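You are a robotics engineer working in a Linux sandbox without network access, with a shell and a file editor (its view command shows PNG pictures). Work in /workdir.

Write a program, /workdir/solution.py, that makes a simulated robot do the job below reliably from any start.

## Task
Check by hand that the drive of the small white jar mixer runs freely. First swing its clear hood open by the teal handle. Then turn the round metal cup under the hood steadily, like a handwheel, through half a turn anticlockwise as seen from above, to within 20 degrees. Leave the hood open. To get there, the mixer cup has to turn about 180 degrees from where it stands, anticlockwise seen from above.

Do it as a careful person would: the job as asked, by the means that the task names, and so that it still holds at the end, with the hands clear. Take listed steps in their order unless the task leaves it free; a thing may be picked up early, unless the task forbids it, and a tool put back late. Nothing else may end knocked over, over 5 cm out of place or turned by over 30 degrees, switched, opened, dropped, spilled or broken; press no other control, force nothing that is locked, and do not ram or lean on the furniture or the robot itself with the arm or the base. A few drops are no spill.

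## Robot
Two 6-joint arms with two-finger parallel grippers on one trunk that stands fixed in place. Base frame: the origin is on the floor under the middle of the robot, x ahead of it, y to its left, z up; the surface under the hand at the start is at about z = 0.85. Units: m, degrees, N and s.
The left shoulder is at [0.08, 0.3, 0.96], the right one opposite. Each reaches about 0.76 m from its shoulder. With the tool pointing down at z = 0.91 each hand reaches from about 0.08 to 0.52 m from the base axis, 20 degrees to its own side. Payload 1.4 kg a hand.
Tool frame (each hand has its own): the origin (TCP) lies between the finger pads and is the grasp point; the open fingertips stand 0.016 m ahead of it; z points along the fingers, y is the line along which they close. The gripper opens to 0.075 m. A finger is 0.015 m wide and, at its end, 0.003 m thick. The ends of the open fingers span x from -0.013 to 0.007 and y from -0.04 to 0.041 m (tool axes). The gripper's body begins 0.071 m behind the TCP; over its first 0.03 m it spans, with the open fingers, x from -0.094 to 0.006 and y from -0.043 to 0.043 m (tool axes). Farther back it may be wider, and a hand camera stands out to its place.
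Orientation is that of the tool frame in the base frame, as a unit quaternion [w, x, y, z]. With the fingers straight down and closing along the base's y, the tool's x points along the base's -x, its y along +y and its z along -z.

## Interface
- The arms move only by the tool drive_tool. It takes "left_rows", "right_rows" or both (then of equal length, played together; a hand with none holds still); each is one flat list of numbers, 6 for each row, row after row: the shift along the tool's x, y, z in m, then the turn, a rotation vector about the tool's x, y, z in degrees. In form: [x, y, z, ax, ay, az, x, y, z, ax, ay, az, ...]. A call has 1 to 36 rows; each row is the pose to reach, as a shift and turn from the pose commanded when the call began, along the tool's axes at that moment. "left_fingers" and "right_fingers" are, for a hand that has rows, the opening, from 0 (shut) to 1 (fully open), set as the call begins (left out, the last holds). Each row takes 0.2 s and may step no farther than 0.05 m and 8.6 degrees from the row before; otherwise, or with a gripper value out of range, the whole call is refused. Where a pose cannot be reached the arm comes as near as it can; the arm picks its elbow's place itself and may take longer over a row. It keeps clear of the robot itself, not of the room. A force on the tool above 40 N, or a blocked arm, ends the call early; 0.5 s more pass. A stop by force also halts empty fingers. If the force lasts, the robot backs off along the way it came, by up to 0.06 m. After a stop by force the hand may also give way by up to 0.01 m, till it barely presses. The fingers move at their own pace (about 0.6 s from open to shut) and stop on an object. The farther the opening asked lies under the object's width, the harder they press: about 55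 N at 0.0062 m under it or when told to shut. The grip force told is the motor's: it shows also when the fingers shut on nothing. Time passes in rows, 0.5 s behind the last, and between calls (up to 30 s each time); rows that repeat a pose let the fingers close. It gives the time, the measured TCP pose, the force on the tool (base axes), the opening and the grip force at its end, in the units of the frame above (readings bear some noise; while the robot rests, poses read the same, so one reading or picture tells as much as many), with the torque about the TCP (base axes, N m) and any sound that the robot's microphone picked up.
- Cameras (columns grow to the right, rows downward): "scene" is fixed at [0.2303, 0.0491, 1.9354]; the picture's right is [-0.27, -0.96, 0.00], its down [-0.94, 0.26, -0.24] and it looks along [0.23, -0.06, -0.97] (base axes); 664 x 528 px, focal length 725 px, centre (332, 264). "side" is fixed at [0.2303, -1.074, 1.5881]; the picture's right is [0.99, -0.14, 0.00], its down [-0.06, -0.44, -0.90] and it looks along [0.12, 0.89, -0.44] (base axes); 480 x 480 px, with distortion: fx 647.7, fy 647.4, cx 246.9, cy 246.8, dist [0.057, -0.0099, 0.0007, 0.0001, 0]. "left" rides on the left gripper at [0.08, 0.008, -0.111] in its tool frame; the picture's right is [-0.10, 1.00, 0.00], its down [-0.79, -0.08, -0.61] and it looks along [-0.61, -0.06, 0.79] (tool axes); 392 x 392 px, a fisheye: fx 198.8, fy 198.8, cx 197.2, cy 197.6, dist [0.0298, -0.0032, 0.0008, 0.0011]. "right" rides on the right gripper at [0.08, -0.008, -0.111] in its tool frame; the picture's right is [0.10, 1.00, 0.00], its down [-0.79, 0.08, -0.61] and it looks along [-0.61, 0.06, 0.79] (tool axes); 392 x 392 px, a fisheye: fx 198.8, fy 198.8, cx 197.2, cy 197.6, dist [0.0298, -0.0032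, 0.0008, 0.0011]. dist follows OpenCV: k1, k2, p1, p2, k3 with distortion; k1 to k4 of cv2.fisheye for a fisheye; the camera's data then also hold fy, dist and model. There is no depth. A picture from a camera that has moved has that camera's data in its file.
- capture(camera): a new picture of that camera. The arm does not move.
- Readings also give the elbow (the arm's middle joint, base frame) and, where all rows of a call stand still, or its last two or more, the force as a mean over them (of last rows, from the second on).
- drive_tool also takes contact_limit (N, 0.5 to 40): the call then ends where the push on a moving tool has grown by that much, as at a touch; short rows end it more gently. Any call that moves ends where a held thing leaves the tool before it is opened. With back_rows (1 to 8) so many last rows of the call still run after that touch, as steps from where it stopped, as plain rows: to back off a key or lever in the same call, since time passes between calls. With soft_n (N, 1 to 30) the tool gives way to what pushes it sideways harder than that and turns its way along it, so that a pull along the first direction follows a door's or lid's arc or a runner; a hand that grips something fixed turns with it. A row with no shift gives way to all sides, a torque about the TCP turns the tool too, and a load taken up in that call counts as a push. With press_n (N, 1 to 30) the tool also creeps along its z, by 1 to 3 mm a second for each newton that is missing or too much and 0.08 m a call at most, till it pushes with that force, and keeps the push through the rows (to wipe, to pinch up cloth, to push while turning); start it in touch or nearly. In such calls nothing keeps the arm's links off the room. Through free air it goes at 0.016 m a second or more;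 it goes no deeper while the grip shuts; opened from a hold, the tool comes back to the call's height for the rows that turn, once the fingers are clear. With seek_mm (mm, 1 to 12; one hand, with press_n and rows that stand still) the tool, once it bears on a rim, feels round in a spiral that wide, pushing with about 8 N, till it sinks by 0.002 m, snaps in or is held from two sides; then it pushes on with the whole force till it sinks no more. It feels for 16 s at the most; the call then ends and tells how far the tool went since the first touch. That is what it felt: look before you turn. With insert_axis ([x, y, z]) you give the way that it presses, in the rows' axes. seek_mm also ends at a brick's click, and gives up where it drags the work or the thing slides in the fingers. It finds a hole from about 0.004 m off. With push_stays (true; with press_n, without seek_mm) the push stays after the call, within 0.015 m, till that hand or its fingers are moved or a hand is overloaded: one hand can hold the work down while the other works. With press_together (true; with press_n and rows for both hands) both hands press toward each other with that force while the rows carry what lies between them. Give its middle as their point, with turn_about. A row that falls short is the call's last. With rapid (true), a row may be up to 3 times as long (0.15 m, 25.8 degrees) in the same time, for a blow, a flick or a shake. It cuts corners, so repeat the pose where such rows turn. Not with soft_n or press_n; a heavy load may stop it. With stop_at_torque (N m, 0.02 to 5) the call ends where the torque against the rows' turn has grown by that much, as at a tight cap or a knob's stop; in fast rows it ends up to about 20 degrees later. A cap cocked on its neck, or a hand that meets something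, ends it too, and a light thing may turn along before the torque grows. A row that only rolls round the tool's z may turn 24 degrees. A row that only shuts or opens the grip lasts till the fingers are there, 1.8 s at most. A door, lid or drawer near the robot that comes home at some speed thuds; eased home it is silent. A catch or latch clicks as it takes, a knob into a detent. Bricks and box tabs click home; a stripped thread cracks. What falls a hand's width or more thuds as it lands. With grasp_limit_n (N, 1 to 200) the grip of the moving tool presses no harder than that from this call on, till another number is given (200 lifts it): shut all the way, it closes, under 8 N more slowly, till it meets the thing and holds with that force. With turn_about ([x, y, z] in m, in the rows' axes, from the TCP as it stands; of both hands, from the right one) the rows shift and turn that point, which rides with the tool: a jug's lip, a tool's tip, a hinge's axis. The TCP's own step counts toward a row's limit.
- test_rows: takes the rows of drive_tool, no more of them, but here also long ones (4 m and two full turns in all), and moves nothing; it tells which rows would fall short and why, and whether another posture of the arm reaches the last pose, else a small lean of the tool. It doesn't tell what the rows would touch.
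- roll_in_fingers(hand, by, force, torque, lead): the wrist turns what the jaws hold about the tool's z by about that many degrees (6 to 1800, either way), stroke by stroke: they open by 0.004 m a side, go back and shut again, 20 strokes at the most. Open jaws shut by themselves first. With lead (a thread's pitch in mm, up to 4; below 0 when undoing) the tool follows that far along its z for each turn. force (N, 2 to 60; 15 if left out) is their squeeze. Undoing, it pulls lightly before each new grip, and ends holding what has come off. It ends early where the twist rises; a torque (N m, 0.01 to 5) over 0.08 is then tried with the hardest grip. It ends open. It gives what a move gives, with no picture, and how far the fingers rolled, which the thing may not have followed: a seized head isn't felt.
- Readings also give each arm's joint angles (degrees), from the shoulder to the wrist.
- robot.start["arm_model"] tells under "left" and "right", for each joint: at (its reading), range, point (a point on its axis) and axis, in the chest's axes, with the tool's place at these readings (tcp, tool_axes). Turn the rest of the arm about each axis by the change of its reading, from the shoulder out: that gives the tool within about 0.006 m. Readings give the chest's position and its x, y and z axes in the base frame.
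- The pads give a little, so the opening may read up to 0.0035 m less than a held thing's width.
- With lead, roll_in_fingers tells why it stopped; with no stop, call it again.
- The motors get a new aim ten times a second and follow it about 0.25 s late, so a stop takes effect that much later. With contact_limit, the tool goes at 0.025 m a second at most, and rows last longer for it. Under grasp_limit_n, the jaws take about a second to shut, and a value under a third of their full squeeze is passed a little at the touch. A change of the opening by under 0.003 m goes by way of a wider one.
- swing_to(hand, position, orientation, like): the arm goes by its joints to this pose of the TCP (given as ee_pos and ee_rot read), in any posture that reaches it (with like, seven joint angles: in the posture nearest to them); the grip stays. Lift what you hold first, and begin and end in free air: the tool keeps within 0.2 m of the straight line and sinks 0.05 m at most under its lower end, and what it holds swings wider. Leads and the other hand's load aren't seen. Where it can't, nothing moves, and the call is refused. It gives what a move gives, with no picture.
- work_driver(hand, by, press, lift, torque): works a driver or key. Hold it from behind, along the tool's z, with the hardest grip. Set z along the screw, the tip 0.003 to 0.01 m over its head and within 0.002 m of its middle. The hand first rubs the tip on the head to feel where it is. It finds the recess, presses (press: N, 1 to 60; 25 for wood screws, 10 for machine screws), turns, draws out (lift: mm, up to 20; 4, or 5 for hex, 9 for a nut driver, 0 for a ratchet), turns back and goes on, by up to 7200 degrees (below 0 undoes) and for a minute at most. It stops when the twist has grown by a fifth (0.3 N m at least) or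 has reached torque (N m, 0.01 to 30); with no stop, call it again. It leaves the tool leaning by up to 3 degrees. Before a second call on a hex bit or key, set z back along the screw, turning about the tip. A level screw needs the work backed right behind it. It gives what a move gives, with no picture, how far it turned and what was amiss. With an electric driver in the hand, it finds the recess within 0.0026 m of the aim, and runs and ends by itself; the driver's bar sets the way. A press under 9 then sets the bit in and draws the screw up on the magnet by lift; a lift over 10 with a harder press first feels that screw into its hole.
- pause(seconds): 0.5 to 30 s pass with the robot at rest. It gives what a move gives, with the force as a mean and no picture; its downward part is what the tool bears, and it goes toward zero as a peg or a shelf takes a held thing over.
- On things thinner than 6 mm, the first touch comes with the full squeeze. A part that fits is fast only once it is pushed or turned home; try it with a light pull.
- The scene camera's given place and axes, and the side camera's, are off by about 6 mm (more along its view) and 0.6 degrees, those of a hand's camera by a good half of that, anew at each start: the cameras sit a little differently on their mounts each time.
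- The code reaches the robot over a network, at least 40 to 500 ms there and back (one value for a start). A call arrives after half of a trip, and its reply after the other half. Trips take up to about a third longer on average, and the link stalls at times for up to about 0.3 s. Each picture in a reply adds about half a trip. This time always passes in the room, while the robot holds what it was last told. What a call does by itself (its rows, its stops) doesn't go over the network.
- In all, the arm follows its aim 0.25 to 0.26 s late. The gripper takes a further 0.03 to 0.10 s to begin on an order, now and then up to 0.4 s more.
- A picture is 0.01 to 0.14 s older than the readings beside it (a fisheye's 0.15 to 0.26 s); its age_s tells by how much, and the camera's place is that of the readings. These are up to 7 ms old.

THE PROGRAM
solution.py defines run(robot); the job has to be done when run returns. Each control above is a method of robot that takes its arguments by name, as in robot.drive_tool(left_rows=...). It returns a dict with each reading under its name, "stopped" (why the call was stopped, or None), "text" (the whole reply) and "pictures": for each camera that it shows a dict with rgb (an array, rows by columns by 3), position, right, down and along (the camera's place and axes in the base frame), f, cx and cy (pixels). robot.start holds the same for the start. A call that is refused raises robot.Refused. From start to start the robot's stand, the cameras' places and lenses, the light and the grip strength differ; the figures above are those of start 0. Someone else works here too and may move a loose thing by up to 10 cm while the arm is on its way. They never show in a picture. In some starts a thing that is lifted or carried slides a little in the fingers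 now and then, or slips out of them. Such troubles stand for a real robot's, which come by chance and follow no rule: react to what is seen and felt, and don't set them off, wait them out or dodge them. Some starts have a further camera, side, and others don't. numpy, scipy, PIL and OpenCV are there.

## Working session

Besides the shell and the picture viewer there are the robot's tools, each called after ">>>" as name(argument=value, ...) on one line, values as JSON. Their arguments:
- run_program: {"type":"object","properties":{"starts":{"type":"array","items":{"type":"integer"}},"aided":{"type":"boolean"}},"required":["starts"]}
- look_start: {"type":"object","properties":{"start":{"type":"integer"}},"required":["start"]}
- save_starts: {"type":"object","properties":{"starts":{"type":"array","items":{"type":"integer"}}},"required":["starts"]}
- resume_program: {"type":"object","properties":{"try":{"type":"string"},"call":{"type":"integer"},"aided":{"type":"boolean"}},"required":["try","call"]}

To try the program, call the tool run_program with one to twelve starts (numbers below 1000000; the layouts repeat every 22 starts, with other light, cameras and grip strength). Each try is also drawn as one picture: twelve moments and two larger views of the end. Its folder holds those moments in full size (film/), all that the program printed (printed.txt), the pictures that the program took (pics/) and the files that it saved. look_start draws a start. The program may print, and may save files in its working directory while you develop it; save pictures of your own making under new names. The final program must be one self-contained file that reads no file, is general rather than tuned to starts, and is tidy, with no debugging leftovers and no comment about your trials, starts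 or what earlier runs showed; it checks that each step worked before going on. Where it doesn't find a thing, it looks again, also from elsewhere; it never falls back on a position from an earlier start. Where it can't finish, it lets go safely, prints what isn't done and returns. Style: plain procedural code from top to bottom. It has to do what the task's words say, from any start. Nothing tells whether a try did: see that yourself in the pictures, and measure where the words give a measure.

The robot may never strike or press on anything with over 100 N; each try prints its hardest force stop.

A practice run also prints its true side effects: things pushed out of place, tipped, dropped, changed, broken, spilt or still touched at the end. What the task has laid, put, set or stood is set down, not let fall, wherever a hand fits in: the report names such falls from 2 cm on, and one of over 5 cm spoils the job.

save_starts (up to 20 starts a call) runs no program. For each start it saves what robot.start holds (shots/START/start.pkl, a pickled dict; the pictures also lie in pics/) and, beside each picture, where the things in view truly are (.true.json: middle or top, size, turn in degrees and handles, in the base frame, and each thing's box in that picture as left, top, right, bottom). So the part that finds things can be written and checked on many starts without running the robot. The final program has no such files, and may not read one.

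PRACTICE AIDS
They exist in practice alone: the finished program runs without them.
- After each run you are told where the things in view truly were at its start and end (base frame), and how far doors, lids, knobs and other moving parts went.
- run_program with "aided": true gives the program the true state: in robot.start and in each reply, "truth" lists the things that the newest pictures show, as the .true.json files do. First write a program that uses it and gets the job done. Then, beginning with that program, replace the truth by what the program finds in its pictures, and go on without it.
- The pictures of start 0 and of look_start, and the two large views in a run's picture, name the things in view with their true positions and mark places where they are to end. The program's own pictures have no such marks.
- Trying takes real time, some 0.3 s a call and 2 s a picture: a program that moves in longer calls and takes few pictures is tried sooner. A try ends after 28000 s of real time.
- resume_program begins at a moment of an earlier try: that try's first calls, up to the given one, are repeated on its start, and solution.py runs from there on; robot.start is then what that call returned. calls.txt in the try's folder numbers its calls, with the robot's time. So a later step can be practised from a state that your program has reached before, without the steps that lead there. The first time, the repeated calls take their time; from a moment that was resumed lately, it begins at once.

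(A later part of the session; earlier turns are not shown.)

View /workdir/runs/009_start999331/film.png

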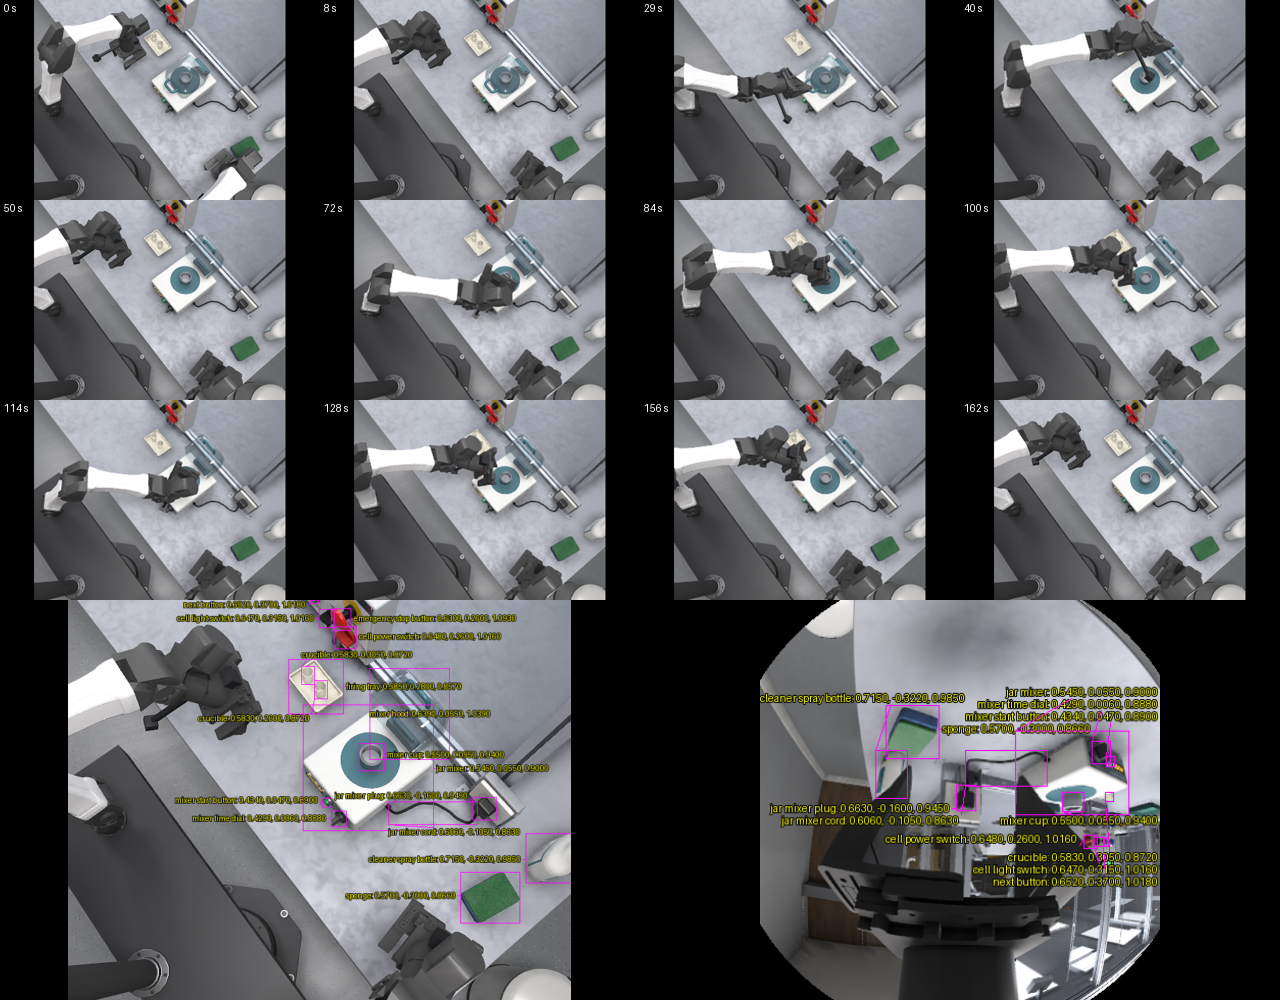

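```bash
cd /workdir && md5sum solution.py final_v1.py && grep -c "" solution.py && grep -l -i "trouble\|not done\|wrist alone" runs/008_*/printed.txt runs/009_*/printed.txt; grep -n -i "truth\|debug\|pickle\|imwrite\|\.save\|open(" solution.py
```

```text
beba614aed1eaab11494b20b4cb8646c  solution.py
beba614aed1eaab11494b20b4cb8646c  final_v1.py
749
```

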